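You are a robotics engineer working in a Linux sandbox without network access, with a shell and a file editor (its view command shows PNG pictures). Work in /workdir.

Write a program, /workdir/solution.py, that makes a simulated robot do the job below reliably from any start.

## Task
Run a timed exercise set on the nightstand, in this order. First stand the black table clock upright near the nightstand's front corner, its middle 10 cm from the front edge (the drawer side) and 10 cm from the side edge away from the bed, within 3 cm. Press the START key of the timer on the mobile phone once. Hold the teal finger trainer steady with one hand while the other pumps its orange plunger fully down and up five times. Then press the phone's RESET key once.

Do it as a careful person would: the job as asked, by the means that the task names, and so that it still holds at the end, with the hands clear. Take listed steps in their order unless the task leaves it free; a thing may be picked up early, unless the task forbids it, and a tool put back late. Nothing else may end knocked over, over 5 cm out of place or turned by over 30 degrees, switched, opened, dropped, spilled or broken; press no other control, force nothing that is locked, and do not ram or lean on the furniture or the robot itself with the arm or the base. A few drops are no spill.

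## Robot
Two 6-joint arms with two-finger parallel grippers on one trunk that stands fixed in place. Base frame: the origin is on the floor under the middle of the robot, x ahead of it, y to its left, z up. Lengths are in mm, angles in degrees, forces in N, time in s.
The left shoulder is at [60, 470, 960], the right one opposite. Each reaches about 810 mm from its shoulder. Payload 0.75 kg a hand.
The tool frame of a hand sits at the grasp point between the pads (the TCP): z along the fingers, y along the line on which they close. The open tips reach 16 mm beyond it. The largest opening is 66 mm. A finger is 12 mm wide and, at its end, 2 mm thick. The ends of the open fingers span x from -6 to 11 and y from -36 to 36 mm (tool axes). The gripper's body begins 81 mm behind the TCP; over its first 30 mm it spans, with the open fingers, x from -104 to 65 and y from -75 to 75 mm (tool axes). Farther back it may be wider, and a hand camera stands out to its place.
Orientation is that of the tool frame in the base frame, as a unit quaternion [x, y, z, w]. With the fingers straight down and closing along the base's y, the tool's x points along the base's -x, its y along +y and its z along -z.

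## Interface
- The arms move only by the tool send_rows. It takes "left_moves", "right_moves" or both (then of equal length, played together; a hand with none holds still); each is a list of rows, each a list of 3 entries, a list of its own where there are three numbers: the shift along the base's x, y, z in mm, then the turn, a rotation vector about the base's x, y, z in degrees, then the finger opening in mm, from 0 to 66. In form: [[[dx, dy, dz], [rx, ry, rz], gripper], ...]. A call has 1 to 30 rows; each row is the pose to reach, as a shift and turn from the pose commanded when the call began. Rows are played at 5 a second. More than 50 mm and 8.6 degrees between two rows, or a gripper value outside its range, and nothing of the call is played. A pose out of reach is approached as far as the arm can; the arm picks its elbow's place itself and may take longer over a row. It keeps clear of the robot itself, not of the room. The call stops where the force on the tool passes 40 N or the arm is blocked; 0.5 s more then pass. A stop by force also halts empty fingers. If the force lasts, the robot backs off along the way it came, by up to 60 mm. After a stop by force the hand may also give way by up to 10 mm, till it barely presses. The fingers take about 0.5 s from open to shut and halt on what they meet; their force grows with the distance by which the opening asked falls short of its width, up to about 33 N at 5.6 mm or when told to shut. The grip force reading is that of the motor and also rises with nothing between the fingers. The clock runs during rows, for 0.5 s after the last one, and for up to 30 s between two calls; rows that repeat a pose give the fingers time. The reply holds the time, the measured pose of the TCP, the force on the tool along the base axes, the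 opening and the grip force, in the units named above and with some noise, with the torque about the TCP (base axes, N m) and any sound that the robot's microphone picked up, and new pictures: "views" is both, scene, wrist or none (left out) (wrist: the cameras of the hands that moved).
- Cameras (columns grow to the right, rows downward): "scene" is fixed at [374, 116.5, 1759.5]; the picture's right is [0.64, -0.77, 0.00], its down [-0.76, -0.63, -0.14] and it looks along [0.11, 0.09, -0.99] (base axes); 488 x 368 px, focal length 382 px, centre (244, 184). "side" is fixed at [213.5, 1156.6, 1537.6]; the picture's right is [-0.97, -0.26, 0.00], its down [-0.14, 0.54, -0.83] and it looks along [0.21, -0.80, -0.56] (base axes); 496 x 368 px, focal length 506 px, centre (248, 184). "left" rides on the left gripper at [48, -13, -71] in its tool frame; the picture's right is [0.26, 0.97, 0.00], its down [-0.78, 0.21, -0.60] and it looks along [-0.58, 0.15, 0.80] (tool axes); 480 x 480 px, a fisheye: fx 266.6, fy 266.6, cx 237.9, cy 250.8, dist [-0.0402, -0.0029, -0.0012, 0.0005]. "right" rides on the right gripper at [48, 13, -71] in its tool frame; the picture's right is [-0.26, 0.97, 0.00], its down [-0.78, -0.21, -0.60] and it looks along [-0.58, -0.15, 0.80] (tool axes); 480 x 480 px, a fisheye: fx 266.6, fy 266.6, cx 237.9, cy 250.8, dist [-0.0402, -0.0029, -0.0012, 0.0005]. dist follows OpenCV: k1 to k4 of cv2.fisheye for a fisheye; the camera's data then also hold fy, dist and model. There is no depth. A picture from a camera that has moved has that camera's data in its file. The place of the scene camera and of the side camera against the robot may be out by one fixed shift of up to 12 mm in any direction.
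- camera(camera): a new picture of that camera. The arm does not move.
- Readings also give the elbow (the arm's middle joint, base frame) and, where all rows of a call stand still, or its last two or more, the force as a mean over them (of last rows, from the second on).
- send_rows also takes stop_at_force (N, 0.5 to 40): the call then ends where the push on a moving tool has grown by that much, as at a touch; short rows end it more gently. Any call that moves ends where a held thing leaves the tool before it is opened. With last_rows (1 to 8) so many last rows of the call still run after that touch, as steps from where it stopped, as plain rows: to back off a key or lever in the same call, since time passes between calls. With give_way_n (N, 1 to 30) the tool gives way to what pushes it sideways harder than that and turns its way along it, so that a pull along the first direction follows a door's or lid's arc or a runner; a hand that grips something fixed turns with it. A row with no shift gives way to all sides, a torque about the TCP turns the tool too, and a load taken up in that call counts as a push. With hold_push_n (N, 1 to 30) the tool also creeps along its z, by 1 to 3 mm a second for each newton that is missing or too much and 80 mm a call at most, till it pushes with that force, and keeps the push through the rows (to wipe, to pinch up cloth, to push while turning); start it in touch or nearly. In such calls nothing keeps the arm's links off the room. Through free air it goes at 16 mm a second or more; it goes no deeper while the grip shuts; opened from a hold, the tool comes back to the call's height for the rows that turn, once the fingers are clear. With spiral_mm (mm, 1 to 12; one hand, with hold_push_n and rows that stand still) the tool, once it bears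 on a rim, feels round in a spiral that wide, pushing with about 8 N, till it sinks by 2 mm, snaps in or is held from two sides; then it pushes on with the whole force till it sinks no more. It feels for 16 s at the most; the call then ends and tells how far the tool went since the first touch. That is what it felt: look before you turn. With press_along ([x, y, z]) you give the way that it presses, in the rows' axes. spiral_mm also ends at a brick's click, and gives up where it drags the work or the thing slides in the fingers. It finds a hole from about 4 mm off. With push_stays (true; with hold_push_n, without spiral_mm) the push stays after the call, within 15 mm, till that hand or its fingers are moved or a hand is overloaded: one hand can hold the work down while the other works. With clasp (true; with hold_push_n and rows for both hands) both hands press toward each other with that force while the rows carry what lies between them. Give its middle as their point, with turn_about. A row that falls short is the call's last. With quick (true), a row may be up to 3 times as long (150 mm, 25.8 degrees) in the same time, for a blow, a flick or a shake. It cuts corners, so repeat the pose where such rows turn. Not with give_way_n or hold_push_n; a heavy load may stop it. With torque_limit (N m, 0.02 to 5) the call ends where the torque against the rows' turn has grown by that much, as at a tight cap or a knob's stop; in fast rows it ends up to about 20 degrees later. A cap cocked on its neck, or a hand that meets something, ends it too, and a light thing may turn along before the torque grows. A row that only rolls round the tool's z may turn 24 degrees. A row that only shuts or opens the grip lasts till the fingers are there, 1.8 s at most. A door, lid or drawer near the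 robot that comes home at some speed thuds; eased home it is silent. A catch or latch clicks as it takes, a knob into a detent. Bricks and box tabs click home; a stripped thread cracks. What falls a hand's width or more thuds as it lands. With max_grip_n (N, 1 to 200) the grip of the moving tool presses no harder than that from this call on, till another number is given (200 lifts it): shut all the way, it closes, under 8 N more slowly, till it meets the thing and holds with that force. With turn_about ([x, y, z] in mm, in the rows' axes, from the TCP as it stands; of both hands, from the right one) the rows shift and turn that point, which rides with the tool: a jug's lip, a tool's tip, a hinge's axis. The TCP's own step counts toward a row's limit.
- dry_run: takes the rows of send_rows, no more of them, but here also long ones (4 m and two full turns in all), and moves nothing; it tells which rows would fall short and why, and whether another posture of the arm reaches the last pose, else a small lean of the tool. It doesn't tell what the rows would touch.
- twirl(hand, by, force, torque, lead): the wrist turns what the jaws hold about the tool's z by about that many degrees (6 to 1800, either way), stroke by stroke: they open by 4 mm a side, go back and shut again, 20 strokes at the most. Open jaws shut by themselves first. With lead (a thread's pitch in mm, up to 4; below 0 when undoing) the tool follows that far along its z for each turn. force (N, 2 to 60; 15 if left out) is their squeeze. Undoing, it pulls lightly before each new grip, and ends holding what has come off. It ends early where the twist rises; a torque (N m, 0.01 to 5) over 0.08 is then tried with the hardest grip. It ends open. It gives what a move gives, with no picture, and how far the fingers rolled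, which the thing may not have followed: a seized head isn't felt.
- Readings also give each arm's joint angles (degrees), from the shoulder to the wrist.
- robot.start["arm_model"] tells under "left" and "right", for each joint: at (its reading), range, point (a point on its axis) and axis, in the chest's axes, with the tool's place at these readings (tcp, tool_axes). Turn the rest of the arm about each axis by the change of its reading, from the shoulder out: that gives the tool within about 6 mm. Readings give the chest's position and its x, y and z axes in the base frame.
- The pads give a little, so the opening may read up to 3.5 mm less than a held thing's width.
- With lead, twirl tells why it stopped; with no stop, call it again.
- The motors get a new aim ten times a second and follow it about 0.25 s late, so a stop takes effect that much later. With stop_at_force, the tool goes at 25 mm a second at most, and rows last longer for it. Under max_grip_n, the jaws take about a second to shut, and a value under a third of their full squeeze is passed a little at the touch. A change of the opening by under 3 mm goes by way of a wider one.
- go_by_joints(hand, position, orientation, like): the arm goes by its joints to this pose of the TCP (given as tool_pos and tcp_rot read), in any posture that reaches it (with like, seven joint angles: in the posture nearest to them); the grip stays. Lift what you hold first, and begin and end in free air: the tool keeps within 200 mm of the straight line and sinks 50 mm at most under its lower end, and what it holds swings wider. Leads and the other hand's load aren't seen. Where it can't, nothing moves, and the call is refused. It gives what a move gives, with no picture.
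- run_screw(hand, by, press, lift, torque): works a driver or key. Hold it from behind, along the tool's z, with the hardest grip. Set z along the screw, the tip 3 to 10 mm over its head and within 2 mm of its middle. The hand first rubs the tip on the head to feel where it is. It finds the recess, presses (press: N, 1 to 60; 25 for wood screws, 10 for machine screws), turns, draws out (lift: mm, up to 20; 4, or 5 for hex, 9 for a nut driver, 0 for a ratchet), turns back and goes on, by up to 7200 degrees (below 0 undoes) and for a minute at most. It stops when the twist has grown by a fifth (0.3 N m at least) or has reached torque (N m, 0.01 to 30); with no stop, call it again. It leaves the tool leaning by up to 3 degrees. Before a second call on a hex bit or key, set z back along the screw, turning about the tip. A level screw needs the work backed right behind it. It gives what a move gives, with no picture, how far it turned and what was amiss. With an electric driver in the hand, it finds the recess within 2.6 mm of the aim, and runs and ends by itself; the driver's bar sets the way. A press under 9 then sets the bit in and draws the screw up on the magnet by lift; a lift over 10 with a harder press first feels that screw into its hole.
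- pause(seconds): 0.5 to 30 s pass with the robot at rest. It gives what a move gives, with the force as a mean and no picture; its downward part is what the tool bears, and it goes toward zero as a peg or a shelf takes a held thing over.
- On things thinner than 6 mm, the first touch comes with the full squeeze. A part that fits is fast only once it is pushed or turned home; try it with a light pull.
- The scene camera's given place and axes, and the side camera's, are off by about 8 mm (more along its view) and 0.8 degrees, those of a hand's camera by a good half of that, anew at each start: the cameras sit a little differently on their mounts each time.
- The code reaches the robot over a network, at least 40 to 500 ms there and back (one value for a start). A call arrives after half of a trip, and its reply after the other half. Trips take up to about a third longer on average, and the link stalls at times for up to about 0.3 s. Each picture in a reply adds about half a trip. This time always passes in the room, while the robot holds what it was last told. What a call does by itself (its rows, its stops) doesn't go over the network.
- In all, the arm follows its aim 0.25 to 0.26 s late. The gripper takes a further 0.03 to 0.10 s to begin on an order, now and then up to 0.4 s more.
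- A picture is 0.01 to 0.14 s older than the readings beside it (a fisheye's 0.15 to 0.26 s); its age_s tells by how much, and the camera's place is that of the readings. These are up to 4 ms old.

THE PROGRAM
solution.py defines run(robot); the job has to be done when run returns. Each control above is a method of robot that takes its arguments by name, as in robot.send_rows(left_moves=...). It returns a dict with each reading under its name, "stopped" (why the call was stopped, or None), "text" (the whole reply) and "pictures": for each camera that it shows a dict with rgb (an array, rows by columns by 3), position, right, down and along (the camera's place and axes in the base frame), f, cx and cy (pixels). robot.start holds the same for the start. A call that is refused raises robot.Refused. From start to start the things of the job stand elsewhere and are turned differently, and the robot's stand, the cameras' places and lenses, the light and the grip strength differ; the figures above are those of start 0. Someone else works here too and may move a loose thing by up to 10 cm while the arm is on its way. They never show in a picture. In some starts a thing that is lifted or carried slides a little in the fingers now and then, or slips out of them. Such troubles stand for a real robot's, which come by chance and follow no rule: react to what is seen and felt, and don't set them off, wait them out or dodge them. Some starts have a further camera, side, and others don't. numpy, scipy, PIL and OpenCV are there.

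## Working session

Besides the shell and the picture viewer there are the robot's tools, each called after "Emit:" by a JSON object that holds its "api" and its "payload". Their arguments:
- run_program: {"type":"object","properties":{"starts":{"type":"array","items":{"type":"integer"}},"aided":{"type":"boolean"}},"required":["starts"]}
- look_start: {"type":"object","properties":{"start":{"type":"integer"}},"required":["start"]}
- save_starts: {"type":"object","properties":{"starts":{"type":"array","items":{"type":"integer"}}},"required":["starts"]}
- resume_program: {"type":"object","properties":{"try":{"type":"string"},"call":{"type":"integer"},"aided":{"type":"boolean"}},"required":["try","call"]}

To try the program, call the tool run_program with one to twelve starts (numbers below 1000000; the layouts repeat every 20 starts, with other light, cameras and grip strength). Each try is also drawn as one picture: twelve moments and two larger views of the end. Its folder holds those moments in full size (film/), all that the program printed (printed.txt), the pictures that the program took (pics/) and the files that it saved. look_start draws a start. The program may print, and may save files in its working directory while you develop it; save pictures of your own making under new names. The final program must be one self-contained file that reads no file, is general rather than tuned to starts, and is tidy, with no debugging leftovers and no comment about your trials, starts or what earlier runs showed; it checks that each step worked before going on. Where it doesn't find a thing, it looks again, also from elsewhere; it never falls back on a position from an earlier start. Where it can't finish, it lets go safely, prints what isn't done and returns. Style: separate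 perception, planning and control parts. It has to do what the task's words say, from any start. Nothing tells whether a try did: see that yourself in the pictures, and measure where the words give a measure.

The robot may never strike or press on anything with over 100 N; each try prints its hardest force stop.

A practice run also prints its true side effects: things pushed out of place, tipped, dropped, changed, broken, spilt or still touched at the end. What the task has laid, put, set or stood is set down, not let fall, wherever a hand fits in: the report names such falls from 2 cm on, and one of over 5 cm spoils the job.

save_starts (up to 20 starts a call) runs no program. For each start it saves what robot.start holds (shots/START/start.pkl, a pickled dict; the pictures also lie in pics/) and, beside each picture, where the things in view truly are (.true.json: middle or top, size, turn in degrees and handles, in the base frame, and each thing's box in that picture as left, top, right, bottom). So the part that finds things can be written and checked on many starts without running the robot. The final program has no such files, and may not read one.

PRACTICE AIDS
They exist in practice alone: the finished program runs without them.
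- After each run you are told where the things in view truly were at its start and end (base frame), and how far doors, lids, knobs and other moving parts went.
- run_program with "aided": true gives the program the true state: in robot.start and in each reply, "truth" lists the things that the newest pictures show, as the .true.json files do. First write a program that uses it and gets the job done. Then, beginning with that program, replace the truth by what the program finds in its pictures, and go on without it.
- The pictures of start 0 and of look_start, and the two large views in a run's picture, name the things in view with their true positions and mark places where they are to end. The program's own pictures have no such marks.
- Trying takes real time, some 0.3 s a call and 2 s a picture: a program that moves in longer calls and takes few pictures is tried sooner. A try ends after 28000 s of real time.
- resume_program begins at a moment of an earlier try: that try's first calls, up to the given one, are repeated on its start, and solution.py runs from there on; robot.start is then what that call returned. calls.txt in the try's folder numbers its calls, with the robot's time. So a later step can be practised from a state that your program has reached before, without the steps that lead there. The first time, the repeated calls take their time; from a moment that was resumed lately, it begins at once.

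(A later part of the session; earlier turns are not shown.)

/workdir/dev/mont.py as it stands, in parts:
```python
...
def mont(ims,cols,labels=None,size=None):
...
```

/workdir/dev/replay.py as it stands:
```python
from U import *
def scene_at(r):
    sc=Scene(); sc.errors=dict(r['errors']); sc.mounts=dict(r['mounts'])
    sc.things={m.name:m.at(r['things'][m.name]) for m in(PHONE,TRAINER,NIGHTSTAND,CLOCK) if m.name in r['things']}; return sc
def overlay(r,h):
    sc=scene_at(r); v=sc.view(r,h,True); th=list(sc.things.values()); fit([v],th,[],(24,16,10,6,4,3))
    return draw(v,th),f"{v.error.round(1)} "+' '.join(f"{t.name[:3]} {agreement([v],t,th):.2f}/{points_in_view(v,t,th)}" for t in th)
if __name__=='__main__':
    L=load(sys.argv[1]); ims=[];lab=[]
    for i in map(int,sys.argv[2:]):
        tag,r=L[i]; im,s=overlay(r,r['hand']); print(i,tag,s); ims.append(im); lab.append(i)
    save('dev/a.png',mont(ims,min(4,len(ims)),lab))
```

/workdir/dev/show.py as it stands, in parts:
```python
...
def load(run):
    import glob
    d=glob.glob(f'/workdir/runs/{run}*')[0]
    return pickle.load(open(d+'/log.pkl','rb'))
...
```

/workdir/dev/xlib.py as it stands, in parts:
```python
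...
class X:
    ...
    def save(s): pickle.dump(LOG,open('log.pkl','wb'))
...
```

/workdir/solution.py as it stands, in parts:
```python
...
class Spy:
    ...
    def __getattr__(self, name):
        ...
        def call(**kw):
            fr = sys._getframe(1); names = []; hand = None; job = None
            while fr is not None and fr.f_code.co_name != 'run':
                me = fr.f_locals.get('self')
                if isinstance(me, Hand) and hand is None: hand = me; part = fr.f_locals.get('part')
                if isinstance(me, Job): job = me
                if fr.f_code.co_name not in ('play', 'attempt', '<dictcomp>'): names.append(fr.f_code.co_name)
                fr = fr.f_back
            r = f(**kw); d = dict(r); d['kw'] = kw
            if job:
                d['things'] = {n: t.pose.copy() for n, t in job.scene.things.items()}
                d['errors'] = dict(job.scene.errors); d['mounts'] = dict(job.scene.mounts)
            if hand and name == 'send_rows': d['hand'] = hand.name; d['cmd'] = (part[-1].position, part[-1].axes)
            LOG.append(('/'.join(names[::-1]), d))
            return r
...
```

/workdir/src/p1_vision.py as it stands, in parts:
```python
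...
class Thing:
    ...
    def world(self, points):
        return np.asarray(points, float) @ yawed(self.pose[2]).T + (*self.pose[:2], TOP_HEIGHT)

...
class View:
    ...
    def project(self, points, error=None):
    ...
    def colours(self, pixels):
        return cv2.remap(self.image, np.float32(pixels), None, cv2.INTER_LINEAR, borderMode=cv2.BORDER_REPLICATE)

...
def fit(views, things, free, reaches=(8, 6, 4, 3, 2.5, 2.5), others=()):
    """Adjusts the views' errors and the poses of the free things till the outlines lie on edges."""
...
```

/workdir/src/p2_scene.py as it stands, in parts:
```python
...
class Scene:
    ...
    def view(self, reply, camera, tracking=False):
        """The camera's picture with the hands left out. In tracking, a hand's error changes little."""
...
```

View /workdir/runs/010_start0/film.png

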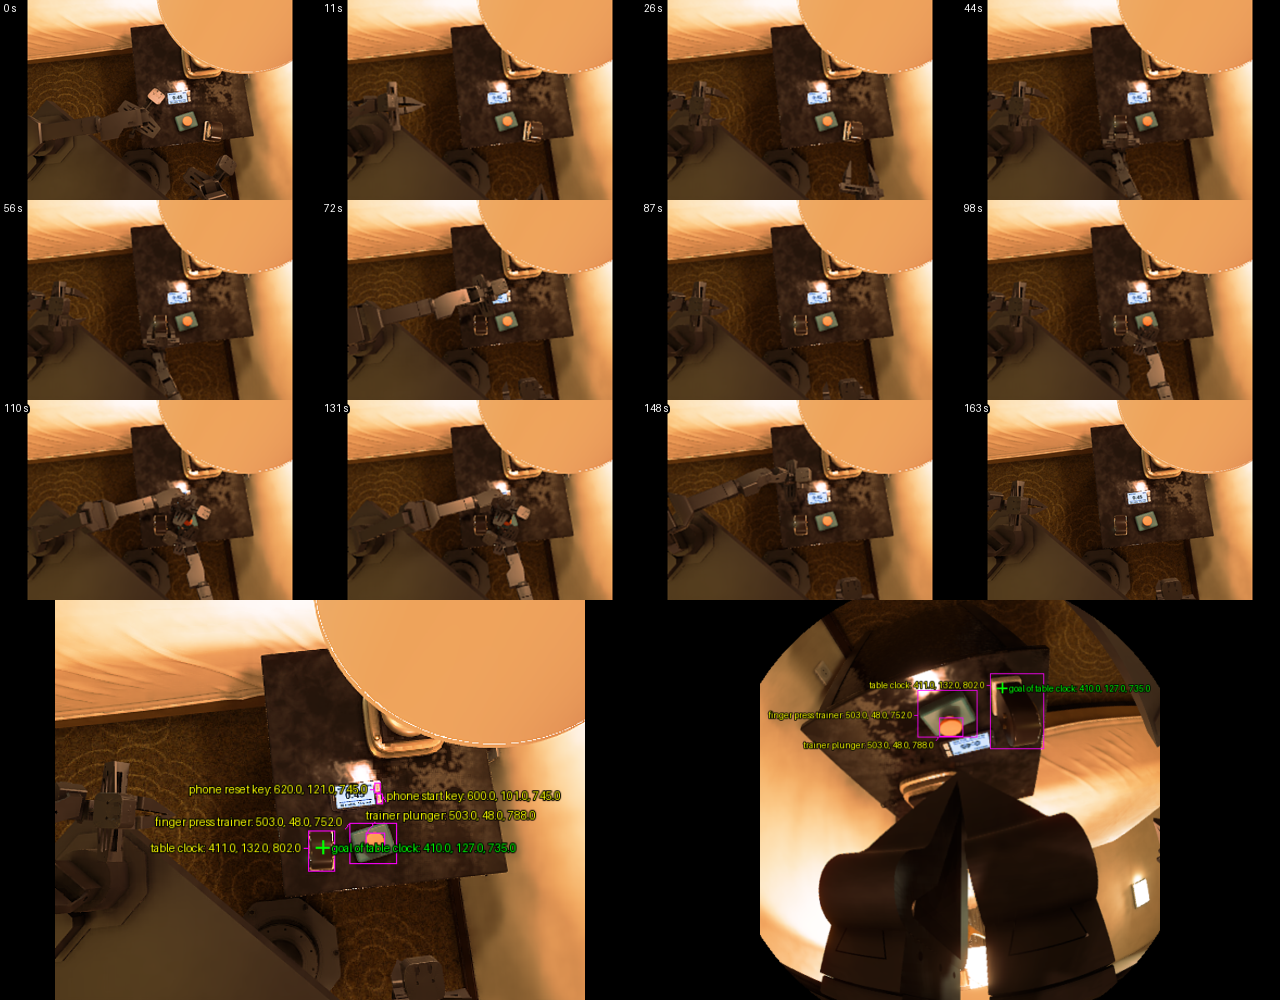

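```bash
cd /workdir
sed -i "s/while fr is not None and fr.f_code.co_name != 'run':/while fr is not None and not (fr.f_code.co_name == 'run' and 'robot' in fr.f_locals):/; s/('play', 'attempt', '<dictcomp>')/('play', 'attempt', '<dictcomp>', 'run')/" dev/wrap.py
cat > dev/t.py <<'EOF'
from replay import *
L=load('010_start0'); ims=[];lab=[]
for i in (33,35,38,48,72,73,75,78):
    r=L[i][1]; sc=scene_at(r); v=sc.view(r,'left',True); th=list(sc.things.values()); fit([v],th,[],(24,16,10,6,4,3))
    x,y=np.meshgrid(np.arange(-70,70,.3),np.arange(36,-36,-.3)); P=sc.things['phone'].world(np.stack([x,y,0*x+9.5],-1))
    ims.append(v.colours(v.project(P)).clip(0,255).astype(np.uint8)); lab.append(f"{i} t={r['time']}")
r=L[72][1]; c=cv2.resize(gam(r['pictures']['left']['rgb'][:120,60:293],.6),None,fx=2,fy=2); ims.append(c); lab.append('72')
r=L[75][1]; c=cv2.resize(gam(r['pictures']['left']['rgb'][60:180,:233],.6),None,fx=2,fy=2); ims.append(c); lab.append('75')
save('dev/a.png',mont(ims,4,lab))
EOF
python dev/t.py
```

```text
(no output)
```

View /workdir/dev/a.png

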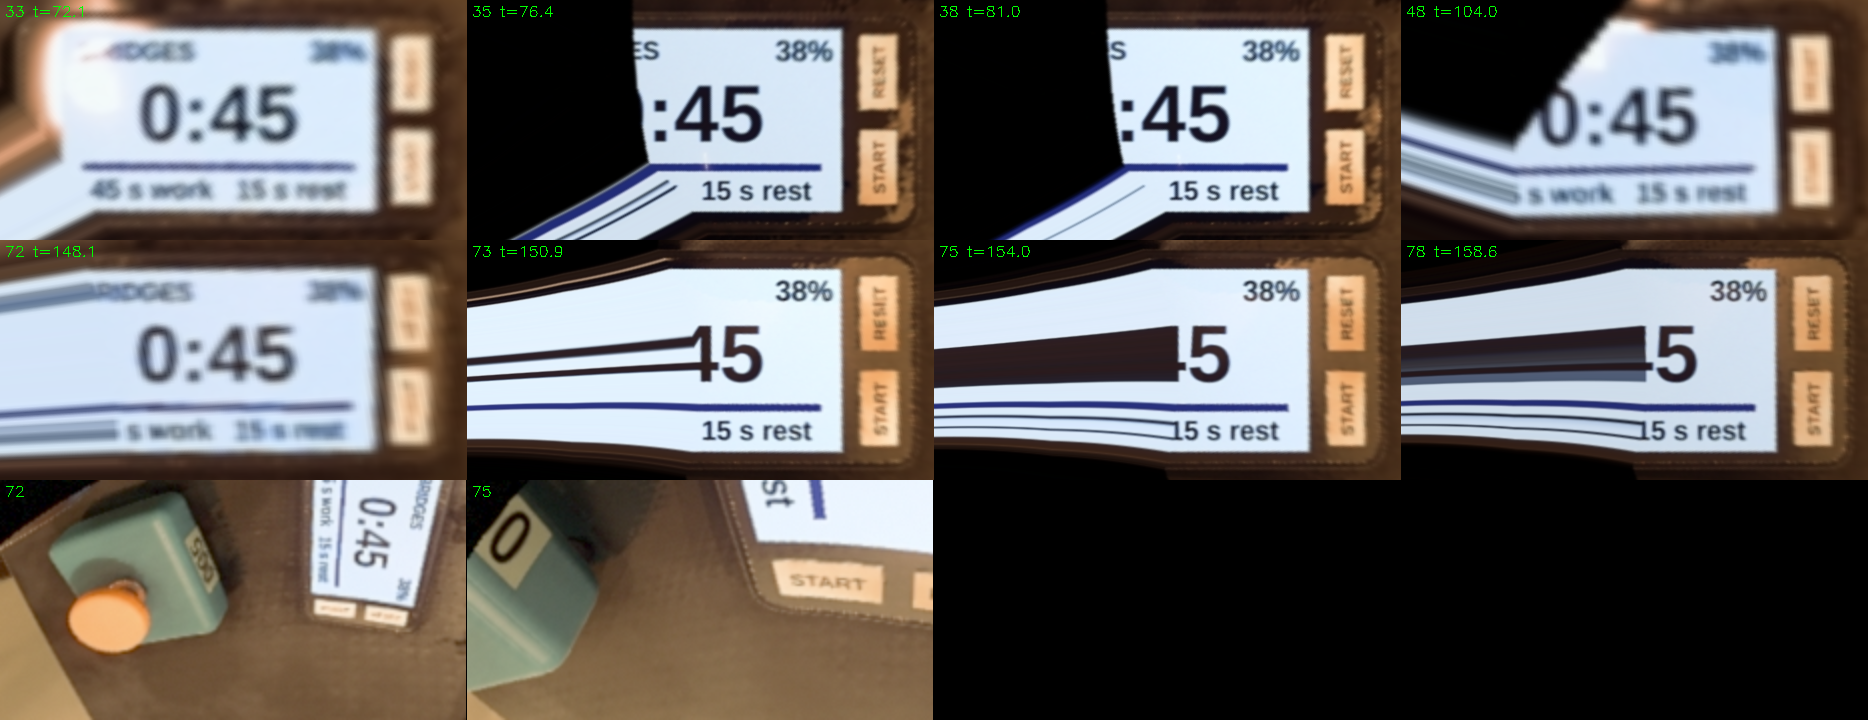

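```bash
cd /workdir && ls && wc -l src/* && cat src/p0_head.py src/p1_vision.py
```

```text
dev
pics
runs
shots
solution.py
src
start0
   64 src/p0_head.py
  314 src/p1_vision.py
  195 src/p2_scene.py
  157 src/p3_plan.py
  113 src/p4_control.py
  143 src/p5_job.py
  986 total
"""Runs a timed exercise set on a nightstand with a two-armed robot.

Lengths are in mm, angles in degrees, forces in N.
"""
import itertools

import cv2
import numpy as np
from scipy.spatial import ConvexHull
from scipy.spatial.distance import cdist
from scipy.spatial.transform import Rotation

HANDS = ('left', 'right')
UP = np.array([0., 0., 1.])
TOP_HEIGHT = 735.
FISHEYE_RADIUS = 275
WORK_AREA = (520., 80.)
SEEN = 0.4


class Failure(Exception):
    """A step of the job cannot be done."""


def unit(vectors):
    return vectors / (np.linalg.norm(vectors, axis=-1, keepdims=True) + 1e-12)


def rotation(vector):
    return cv2.Rodrigues(np.radians(np.asarray(vector, float)))[0]


def turn_between(old, new):
    return Rotation.from_matrix(new @ old.T).as_rotvec(degrees=True)


def yawed(angle):
    return rotation((0, 0, angle))


def wrapped(angle, period=360):
    return (angle + period / 2) % period - period / 2


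class Pose:
    """A place and the three axes (as columns) of a frame."""

    def __init__(self, position, axes):
        self.position, self.axes = np.array(position, float), axes

    def world(self, points):
        return np.asarray(points, float) @ self.axes.T + self.position

    def local(self, points):
        return (np.asarray(points, float) - self.position) @ self.axes

    def moved(self, shift, turn=(0, 0, 0)):
        return Pose(self.position + shift, rotation(turn) @ self.axes)

    def to(self, other):
        """The shift and the turn that lead from this pose to the other."""
        return other.position - self.position, turn_between(self.axes, other.axes)


# =============================================================================
# Perception: pictures, and outline models fitted to them
# =============================================================================

# Ways in which the inside of an outline differs from its surroundings, as weights on R, G, B.
CONTRASTS = {
    'bright': [(.33, .33, .33)],
    'dark': [(-.33, -.33, -.33)],
    'screen': [(-.25, .2, .7)],
    'teal': [(-1.4, 1.2, .4)],
    'orange': [(1., -.35, -.35)],
    'lacquer': [(-.45, -.45, -.45), (.25, .25, .25)],
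    'tabletop': [(-.33, -.33, -.33), (-.6, -1., 2.2)],
}
DIRECTIONS = 16


class Part:
    """A piece of a thing: a convex 'solid', a flat 'patch' or an open 'line'.

    Corners of patches and lines run counter-clockwise as seen. A 'slab' is a patch of which only
    those edges count that the camera sees from the inner side."""

    def __init__(self, kind, corners, contrast=None):
        self.kind, self.corners, self.contrast = kind, np.array(corners, float), contrast
        if kind == 'solid':
            self.faces = np.unique(ConvexHull(self.corners).equations.round(3), axis=0)
        else:
            self.normal = unit(np.cross(self.corners, np.roll(self.corners, -1, 0)).sum(0))

    def rim(self, eye):
        """The outline seen from eye as a counter-clockwise path; None if it is turned away."""
        rays = self.corners - eye
        along = unit(rays.mean(0))
        if self.kind == 'line':
            return self.corners
        if self.kind != 'solid':
            return np.vstack([self.corners, self.corners[:1]]) if along @ self.normal < -0.2 else None
        if (rays @ along).min() < 1:
            return None
        across = unit(np.cross(along, np.eye(3)[np.argmin(abs(along))]))
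        seen = rays @ np.stack([across, np.cross(across, along)], 1) / (rays @ along)[:, None]
        order = cv2.convexHull(np.float32(1000 * seen), returnPoints=False).ravel()
        return self.corners[[*order, order[0]]]

    def distance(self, points):
        """How far the points lie outside this solid, at the least."""
        return (points @ self.faces[:, :3].T + self.faces[:, 3]).max(-1)

    def hides(self, points, eye):
        """Which of the points lie behind or in this solid, seen from eye."""
        height = points @ self.faces[:, :3].T + self.faces[:, 3] + 0.7
        rate = (eye - points) @ self.faces[:, :3].T
        crossing = -height / np.where(abs(rate) < 1e-9, 1e-9, rate)
        enter = np.where(rate < 0, crossing, 0).max(1).clip(0)
        return enter < np.where(rate >= 0, crossing, 1).min(1)


class Thing:
    """A model standing on the tabletop; pose is its x, y and turn."""

    def __init__(self, name, parts, pose=(0, 0, 0), symmetry=360):
        self.name, self.parts, self.symmetry = name, parts, symmetry
        self.pose = np.array(pose, float)

    def at(self, pose):
        return Thing(self.name, self.parts, pose, self.symmetry)

    def world(self, points):
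        return np.asarray(points, float) @ yawed(self.pose[2]).T + (*self.pose[:2], TOP_HEIGHT)

    def local(self, points):
        return (np.asarray(points, float) - (*self.pose[:2], TOP_HEIGHT)) @ yawed(self.pose[2])


class View:
    """A picture and its camera.

    error (shift, then turn about pivot) corrects the camera's pose; it is believed to lie within
    doubt of expected."""

    def __init__(self, picture, position, axes, pivot, expected, doubt):
        self.image = cv2.GaussianBlur(np.float32(picture['rgb']), (0, 0), 0.6)
        self.level = cv2.GaussianBlur(self.image.mean(2), (0, 0), 4) + 20
        self.focal, self.centre = picture['f'], np.array([picture['cx'], picture['cy']])
        self.distortion = picture['dist'] if picture.get('model') == 'fisheye' else None
        self.position, self.axes, self.pivot = position, axes, pivot
        self.expected, self.doubt = np.array(expected, float), np.array(doubt, float)
        self.error = self.expected.copy()
        self.usable = np.zeros(self.level.shape, np.uint8)
        self.usable[3:-3, 3:-3] = 1
        if self.distortion is not None:
            rows, columns = np.indices(self.level.shape)
            self.usable[np.hypot(columns - self.centre[0], rows - self.centre[1]) > FISHEYE_RADIUS] = 0
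        self._edge_maps = {}

    def pose(self, error=None):
        error = self.error if error is None else error
        turn = rotation(error[3:])
        return self.pivot + error[:3] + turn @ (self.position - self.pivot), turn @ self.axes

    def project(self, points, error=None):
        position, axes = self.pose(error)
        ray = (points - position) @ axes
        if self.distortion is None:
            return ray[..., :2] / np.maximum(ray[..., 2:], 1) * self.focal + self.centre
        radius = np.hypot(ray[..., 0], ray[..., 1]) + 1e-9
        angle = np.arctan2(radius, ray[..., 2])
        bend = np.polyval([*self.distortion[::-1], 1], np.minimum(angle, 1.5) ** 2)
        return ray[..., :2] * (self.focal * angle * bend / radius)[..., None] + self.centre

    def index(self, pixels):
        rows, columns = self.level.shape
        return (pixels[..., 1] + .5).clip(0, rows - 1).astype(int), (pixels[..., 0] + .5).clip(0, columns - 1).astype(int)

    def colours(self, pixels):
        return cv2.remap(self.image, np.float32(pixels), None, cv2.INTER_LINEAR, borderMode=cv2.BORDER_REPLICATE)

    def blank(self, points, margin):
        """Leave out the part of the picture that the hull of these points covers."""
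        position, axes = self.pose()
        points = points[(points - position) @ axes[:, 2] > -10]
        if len(points):
            hull = cv2.convexHull(self.project(points).clip(-2000, 2000).astype(np.int32))
            cv2.fillConvexPoly(self.usable, hull, 0)
            cv2.polylines(self.usable, [hull], True, 0, 2 * margin)

    def edge_map(self, contrast, spread):
        """Per direction, how clear an edge of this contrast lies within spread pixels (0 to 1)."""
        if (contrast, spread) not in self._edge_maps:
            maps = np.zeros((DIRECTIONS, *self.level.shape), np.float32)
            for weights in CONTRASTS[contrast]:
                feature = cv2.GaussianBlur(self.image @ np.float32(weights), (0, 0), 0.7)
                dx, dy = (-cv2.Sobel(feature, cv2.CV_32F, *order) / 3 / self.level for order in ((1, 0), (0, 1)))
                size = np.hypot(dx, dy) + 1e-6
                clear = clarity(size) * self.usable
                for k, angle in enumerate(np.arange(DIRECTIONS) * 2 * np.pi / DIRECTIONS):
                    cosine = np.maximum((dx * float(np.cos(angle)) + dy * float(np.sin(angle))) / size, 0)
                    maps[k] = np.maximum(maps[k], clear * np.square(np.square(np.square(cosine))))
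            disc = cv2.getStructuringElement(cv2.MORPH_ELLIPSE, (2 * spread + 1,) * 2)
            maps = np.array([cv2.GaussianBlur(cv2.dilate(m, disc), (0, 0), spread / 2) for m in maps])
            maps[:, self.usable == 0] = 0.3
            self._edge_maps[contrast, spread] = maps
        return self._edge_maps[contrast, spread]


def clarity(step):
    """Maps a colour step, relative to the local brightness, to 0..1."""
    return step ** 2 / (step ** 2 + 0.17 ** 2)


def outline(view, thing, others=(), spacing=4):
    """Unhidden points on the thing's outlines, their tangents (its own frame) and contrasts."""
    eye = view.pose()[0]
    own_eye = thing.local(eye)
    points, tangents, contrasts = [np.zeros((0, 3))], [np.zeros((0, 3))], []
    for part in thing.parts:
        rim = part.rim(own_eye) if part.contrast else None
        if rim is None:
            continue
        sides = np.diff(rim, axis=0)
        ends = np.cumsum(np.linalg.norm(sides, axis=1))
        step = max(spacing * np.linalg.norm(rim.mean(0) - own_eye) / view.focal, ends[-1] / 200)
        run = np.arange(step / 2, ends[-1], step)
        side = np.searchsorted(ends, run)
        tangent = unit(sides[side])
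        point = rim[side] + sides[side] - tangent * (ends[side] - run)[:, None]
        shown = np.ones(len(run), bool)
        if part.kind == 'slab':
            shown = ((own_eye - point) * np.cross(tangent, part.normal)).sum(1) < 30
        for solid in thing.parts:
            if solid is not part and solid.kind == 'solid':
                shown &= ~solid.hides(point, own_eye)
        for other in others:
            for solid in other.parts:
                if other.name != thing.name and solid.kind == 'solid':
                    shown &= ~solid.hides(other.local(thing.world(point)), other.local(eye))
        points.append(point[shown])
        tangents.append(tangent[shown])
        contrasts += [part.contrast] * int(shown.sum())
    return np.concatenate(points), np.concatenate(tangents), np.array(contrasts, str)


def in_picture(view, points, tangents):
    """Pixels of outline points, and the outward normals there."""
    pixels = view.project(points)
    along = unit(view.project(points + 0.1 * tangents) - pixels)
    return pixels, np.stack([-along[..., 1], along[..., 0]], -1)


def nearest_edges(view, pixels, normals, contrasts, reach):
    """For each pixel, the offset along its normal of the best edge within reach, and its clarity."""
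    offsets = np.arange(-reach - 1.5, reach + 1.6, 0.5)
    lines = pixels[:, None] + normals[:, None] * offsets[:, None]
    along = normals[:, None, ::-1] * (1, -1)
    profile = sum(view.colours(lines + k * along) for k in (-1.5, 0, 1.5)) / 3
    step = (profile[:, :-4] - profile[:, 4:]) * 1.3 / view.level[view.index(pixels)][:, None, None]
    response = np.zeros(step.shape[:2])
    for contrast in set(contrasts):
        chosen = contrasts == contrast
        response[chosen] = (step[chosen] @ np.transpose(CONTRASTS[contrast])).max(2)
    before, peak, after = response[:, :-2], response[:, 1:-1], response[:, 2:]
    offsets = offsets[3:-3]
    clear = clarity(peak) * (peak > np.maximum(before, 0)) * (peak >= after) * view.usable[view.index(lines[:, 3:-3])]
    best = (clear * np.sqrt(abs(peak)) ** 0.5 * np.exp(-(offsets / reach) ** 2)).argmax(1)
    pick = np.arange(len(best)), best
    bend = np.maximum(2 * peak[pick] - before[pick] - after[pick], 1e-6)
    return offsets[best] + (0.25 * (after[pick] - before[pick]) / bend).clip(-.25, .25), clear[pick]


def matched_outline(view, thing, others, reach):
    """The usable outline points (own frame), their pixels and normals, edge offsets and clarities."""
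    points, tangents, contrasts = outline(view, thing, others)
    pixels, normals = in_picture(view, thing.world(points), tangents @ yawed(thing.pose[2]).T)
    shown = view.usable[view.index(pixels)] > 0
    if shown.sum() < 4:
        return None
    edges = nearest_edges(view, pixels[shown], normals[shown], contrasts[shown], reach)
    return points[shown], pixels[shown], normals[shown], *edges


def fit(views, things, free, reaches=(8, 6, 4, 3, 2.5, 2.5), others=()):
    """Adjusts the views' errors and the poses of the free things till the outlines lie on edges."""
    size = 6 * len(views) + 3 * len(free)
    for reach in reaches:
        rows, offsets, clarities = [np.zeros((0, size))], [[]], [[]]
        for v, view in enumerate(views):
            for thing in things:
                match = matched_outline(view, thing, [*things, *others], reach)
                if match is None:
                    continue
                points, pixels, normals, offset, clear = match
                moved = {6 * v + k: view.project(thing.world(points), view.error + 0.01 * np.eye(6)[k]) for k in range(6)}
                for k in range(3 if thing in free else 0):
                    nudged = thing.at(thing.pose + 0.01 * np.eye(3)[k])
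                    moved[6 * len(views) + 3 * free.index(thing) + k] = view.project(nudged.world(points))
                rows.append(np.zeros((len(points), size)))
                for column, shifted in moved.items():
                    rows[-1][:, column] = ((shifted - pixels) * normals).sum(1) / 0.01
                offsets.append(offset)
                clarities.append(clear)
        rows, offsets, clarities = map(np.concatenate, (rows, offsets, clarities))
        stiffness = np.concatenate([view.doubt for view in views] + [[30., 30., 20.]] * len(free)) ** -2.
        pull = np.concatenate([view.expected - view.error for view in views] + [np.zeros(3 * len(free))])
        change, scale = np.zeros(size), reach / 3
        for _ in range(5):
            weights = clarities / (1 + ((offsets - rows @ change) / scale) ** 2) / (2 + 2 * scale ** 2)
            change = np.linalg.solve(rows.T * weights @ rows + np.diag(stiffness), rows.T * weights @ offsets + stiffness * pull)
        for v, view in enumerate(views):
            view.error = view.error + change[6 * v:6 * v + 6]
        for thing, step in zip(free, change[6 * len(views):].reshape(-1, 3)):
            thing.pose = thing.pose + step


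def agreement(views, thing, others=()):
    """The share of the thing's outline that lies on a clear edge; little outline in view counts less."""
    found, count = 0., 12
    for view in views:
        match = matched_outline(view, thing, others, 3)
        if match is not None:
            found += (match[4] * np.exp(-(match[3] / 1.8) ** 2)).sum()
            count += len(match[4])
    return found / count


def points_in_view(view, thing, others):
    return view.usable[view.index(view.project(thing.world(outline(view, thing, others)[0])))].sum()


def candidates(views, thing, middle, radius, turns, step, count):
    """The most promising distinct poses of the thing within radius of middle."""
    tiles = int(np.ceil(radius / 70))
    centres = (np.arange(tiles) * 2 + 1 - tiles) * radius / tiles
    within = np.arange(-radius / tiles + step / 2, radius / tiles, step)
    grid = np.stack(np.meshgrid(within, within, [0.]), -1).reshape(-1, 3)
    poses, scores = [], []
    for x, y, turn in itertools.product(centres, centres, turns):
        guess = thing.at((middle[0] + x, middle[1] + y, turn))
        total, used = np.zeros(len(grid)), 4
        for view in views:
            distance = np.linalg.norm(view.pose()[0] - guess.world((0, 0, 0)))
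            spread = 2 ** int(np.clip(np.round(np.log2(0.6 * step * view.focal / distance)), 1, 3))
            points, tangents, contrasts = outline(view, guess, spacing=9)
            points, tangents = guess.world(points), tangents @ yawed(turn).T
            normals = in_picture(view, points, tangents)[1]
            direction = np.round(np.arctan2(normals[:, 1], normals[:, 0]) * DIRECTIONS / 2 / np.pi).astype(int)
            for contrast in set(contrasts):
                chosen = contrasts == contrast
                rows, columns = view.index(view.project(points[chosen] + grid[:, None]))
                total += view.edge_map(contrast, spread)[direction[chosen] % DIRECTIONS, rows, columns].sum(1)
            used += len(points)
        poses.append(guess.pose + grid)
        scores.append(total / used)
    poses, scores, best = np.concatenate(poses), np.concatenate(scores), []
    for _ in range(count):
        best.append(poses[scores.argmax()])
        close = np.linalg.norm(poses[:, :2] - best[-1][:2], axis=1) < 2 * step
        scores[close & (abs(wrapped(poses[:, 2] - best[-1][2], thing.symmetry)) < 25)] = -1
    return best


def best_fit(views, thing, poses, others=(), reaches=(10, 7, 5, 3, 2.5, 2.5)):
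    """Fits from each pose and keeps the best: returns the placed thing and its agreement."""
    initial, results = [view.error for view in views], []
    for pose in poses:
        guess = thing.at(pose)
        fit(views, [guess, *others], [guess], reaches)
        results.append((agreement(views, guess, others), guess, [view.error for view in views]))
        for view, error in zip(views, initial):
            view.error = error
    score, guess, errors = max(results, key=lambda result: result[0])
    for view, error in zip(views, errors):
        view.error = error
    return guess, score
```

```bash
cd /workdir && cat src/p2_scene.py
```

```text
# =============================================================================
# Perception: the things on the nightstand, and where they and the hands are
# =============================================================================

def oblong(length, width, radius=0., middle=(0, 0)):
    angles = np.radians(np.linspace(0, 90, 4 if radius else 1))
    corner = np.stack([length / 2 + radius * (np.cos(angles) - 1), width / 2 + radius * (np.sin(angles) - 1)], 1)
    return np.vstack([corner, corner[::-1] * (-1, 1), -corner, corner[::-1] * (1, -1)]) + middle


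def circle(radius, stop=345):
    angles = np.radians(np.arange(0, stop + 1, 15))
    return radius * np.stack([np.cos(angles), np.sin(angles)], 1)


def level(shape, *heights):
    return [(x, y, z) for z in heights for x, y in shape]


def upright(shape, *depths):
    return [(x, y, z) for y in depths for x, z in shape]


def block(xs, ys, zs):
    return list(itertools.product(xs, ys, zs))


def filled(corners, steps=5):
    """The corners and points on all the lines between them."""
    corners, share = np.asarray(corners, float), np.linspace(0, 1, steps)[:, None, None, None]
    return np.unique((corners[:, None] * share + corners * (1 - share)).reshape(-1, 3).round(1), axis=0)


# The nightstand's x runs along its front edge toward the bed, its y toward the drawer side.
TOP_SIZE = np.array([621., 541.])
NIGHTSTAND = Thing('nightstand', [Part('slab', level(oblong(*TOP_SIZE), 0), 'tabletop')], symmetry=180)

SCREEN_MIDDLE = np.array([-5., 0., 9.5])
KEYS = {'START': np.array([52.7, -14.1, 10.5]), 'RESET': np.array([52.7, 14.1, 10.5])}
PHONE = Thing('phone', [Part('patch', level(oblong(94.9, 54.9), 0) + SCREEN_MIDDLE, 'screen'),
                        *(Part('patch', level(oblong(11.3, 22.3), -0.5) + key, 'bright') for key in KEYS.values()),
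                        Part('solid', level(oblong(134, 67), 0, 9))])

TRAINER_TOP, PLUNGER_TOP, PLUNGER_TRAVEL = 34., 64., 15.
TRAINER = Thing('trainer', [Part('solid', level(oblong(73.6, 93.3, 7), 7.5, 28.5) + level(oblong(62.5, 82.2, 1.5), 34), 'teal'),
                            Part('solid', level(circle(21.9), 57, 61.6), 'orange')], symmetry=180)

CLOCK_HEIGHT = 133.
CLOCK_ARCH = [*circle(41.5, 180) + (0, 90.8), (-41.5, 18.2), (41.5, 18.2)]
CLOCK = Thing('clock', [Part('solid', level(oblong(90.8, 57, 3), 1, 18.2), 'bright'),
                        Part('solid', upright(CLOCK_ARCH, -22.9, 22.9), 'lacquer')], symmetry=180)

# One finger in the tool frame, with y counted outward from its pad.
FINGER_EDGES = [(18.2, 16.2, -22), (10.5, 0, 16), (0.1, 0, 16), (-13.4, 3.6, -23)]
FINGER_SHAPES = [[(10.5, 0, 16), (0, 0, 16), (-26, 0, -60), (-26, 30, -60), (22, 23, -38), (22, 0, -38)],
                 block((10, 33), (0, 30), (-47, -60)) + block((-26, 25), (0, 32), (-78,))]
# The rest of a hand: rail, hand camera, camera bracket and motor.
BODY_SHAPES = [block((-28, 38), (-75, 75), (-81, -111)), block((35, 66), (-30, 30), (-56, -105)),
               block((-104, -28), (-25, 25), (-81, -140)), block((-35, 35), (-32, 32), (-111, -215))]


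def finger(points, gap, side):
    return (np.asarray(points, float) + (0, gap / 2, 0)) * (1, side, 1)


def finger_shapes(gap):
    return [finger(shape, gap, side) for shape in FINGER_SHAPES for side in (-1, 1)]


def camera_pose(picture):
    axes = Rotation.from_matrix(np.stack([picture['right'], picture['down'], picture['along']], 1))
    return np.array(picture['position'], float), axes.as_matrix()


def read_pose(reply, hand):
    return Pose(np.array(reply[hand + '_tool_pos'], float), Rotation.from_quat(reply[hand + '_tcp_rot']).as_matrix())


def finger_view(reply, hand, edges):
    """The hand camera's view in the tool frame, and the fingers' edges as a thing in it."""
    picture, tool, gap = reply['pictures'][hand], read_pose(reply, hand), reply[hand + '_finger_gap']
    position, axes = camera_pose(picture)
    position = tool.local(position) + TOP_HEIGHT * UP
    view = View(picture, position, tool.axes.T @ axes, position, np.zeros(6), [4, 4, 4, .3, .3, .3])
    return view, Thing('fingers', [Part('line', finger(edges, gap, side)[::side], 'dark') for side in (-1, 1)])


def camera_mount(opened, shut, hand):
    """How far the hand's camera sits off its mount, and how well that explains the open and the shut fingers."""
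    view, fingers = finger_view(opened, hand, FINGER_EDGES)
    shut_view, shut_fingers = finger_view(shut, hand, FINGER_EDGES[:2])
    results = []
    for shift in block(*[(-6, 0, 6)] * 3):
        view.error = np.r_[shift, 0., 0., 0.]
        fit([view], [fingers], [], (12, 8, 5, 3, 2.5, 2.5))
        shut_view.error = view.error
        results.append((view.error, np.sqrt(agreement([view], fingers) * agreement([shut_view], shut_fingers))))
    mount, score = max(results, key=lambda result: result[1])
    shut_view.error, shut_view.expected, shut_view.doubt = mount, mount, shut_view.doubt / 4
    fit([shut_view], [shut_fingers], [], (3, 2.5))
    return shut_view.error, score


def search(views, model, middle, radius, turns, others=()):
    """The best placing of the model within radius of middle, and its agreement with the views."""
    return best_fit(views, model, candidates(views, model, middle, radius, turns, 12, 4), others)


def align_on_phone(views):
    """Finds the phone's lit screen in each view, and shifts the views till they agree on its place."""
    phones, scores = zip(*(search([view], PHONE, WORK_AREA, 280, range(0, 180, 12)) for view in views))
    places, trust = np.array([phone.pose[:2] for phone in phones]), np.where(np.array(scores) > SEEN, scores, 0)
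    backed = (np.linalg.norm(places[:, None] - places, axis=2) < 90) * trust
    chosen = np.argmax(backed.sum(1) + [0.1 / view.doubt[3] for view in views] * (trust > 0))
    best = phones[chosen]
    for view, phone, backing in zip(views, phones, backed[chosen]):
        turn = yawed(wrapped(best.pose[2] - phone.pose[2], 180))
        pivot = best.world(SCREEN_MIDDLE) + turn @ (view.pivot + view.error[:3] - phone.world(SCREEN_MIDDLE))
        aligned = np.r_[pivot - view.pivot, turn_between(np.eye(3), turn @ rotation(view.error[3:]))]
        view.error = aligned if backing else view.expected.copy()
    return best_fit(views, PHONE, [best.pose, (*best.world(2 * SCREEN_MIDDLE)[:2], best.pose[2] + 180)])[0]


def find_all(views):
    things = [align_on_phone(views)]
    for model, radius, turns in ((TRAINER, 280, range(0, 180, 15)), (NIGHTSTAND, 210, range(13, 78, 4)),
                                 (CLOCK, 350, range(0, 180, 15))):
        things.append(search(views, model, things[0].pose, radius, turns, things)[0])
        fit(views, things, things, (6, 4, 3))
    return things


def share_seen(views, thing, things):
    """The agreement in the two views that show the thing best."""
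    return np.mean(sorted(agreement([view], thing, things) for view in views)[-2:])


class Scene:
    """Where the things are, and how far each hand truly lies from its readings."""

    def __init__(self):
        self.things = {}
        self.mounts = {hand: np.zeros(6) for hand in HANDS}
        self.errors = {hand: np.zeros(6) for hand in HANDS}

    def true_pose(self, reading, hand):
        return reading.moved(self.errors[hand][:3], self.errors[hand][3:])

    def reading_for(self, pose, hand):
        return pose.moved(-self.errors[hand][:3], -self.errors[hand][3:])

    def view(self, reply, camera, tracking=False):
        """The camera's picture with the hands left out. In tracking, a hand's error changes little."""
        picture = reply['pictures'][camera]
        position, axes = camera_pose(picture)
        if camera in HANDS:
            tool, mount = read_pose(reply, camera), self.mounts[camera]
            belief = (self.errors[camera], [5, 5, 5, 1.5, 1.5, 1.5]) if tracking else (np.zeros(6), [6, 6, 6, 3, 3, 3])
            view = View(picture, position + tool.axes @ mount[:3], rotation(tool.axes @ mount[3:]) @ axes, tool.position, *belief)
        else:
            view = View(picture, position, axes, position, np.zeros(6), [9, 9, 11, .6, .6, .6])
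        for hand in HANDS:
            shapes, tool = finger_shapes(reply[hand + '_finger_gap']), read_pose(reply, hand)
            if hand == camera:
                tool = tool.moved(view.error[:3], view.error[3:])
            else:
                shapes, tool = shapes + BODY_SHAPES, self.true_pose(tool, hand)
            for shape in shapes:
                view.blank(tool.world(filled(shape)), 4)
        return view

    def survey(self, replies):
        """Finds all things afresh in the cameras' replies. Returns the names of those not seen."""
        views = {camera: self.view(reply, camera) for camera, reply in replies.items()}
        things = find_all(list(views.values()))
        self.things = {thing.name: thing for thing in things if share_seen(views.values(), thing, things) > SEEN}
        for hand in HANDS:
            self.errors[hand] = views[hand].error
        return [thing.name for thing in things if thing.name not in self.things]

    def track(self, reply, hand, name):
        """Refines the hand's error and the named thing's place; False if things are not as known."""
        view = self.view(reply, hand, tracking=True)
        things = [thing.at(thing.pose) for thing in self.things.values()]
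        wanted = [thing for thing in things if thing.name == name]
        fit([view], things, [], (24, 16, 10, 6, 4))
        fit([view], things, wanted, (10, 6, 4, 3, 2.5))
        for thing in things:
            plain = thing.name != 'nightstand' and points_in_view(view, thing, things) > 60
            if agreement([view], thing, things) < (SEEN if thing in wanted else 0.2 if plain else 0):
                return False
        self.things, self.errors[hand] = {thing.name: thing for thing in things}, view.error
        return True
```

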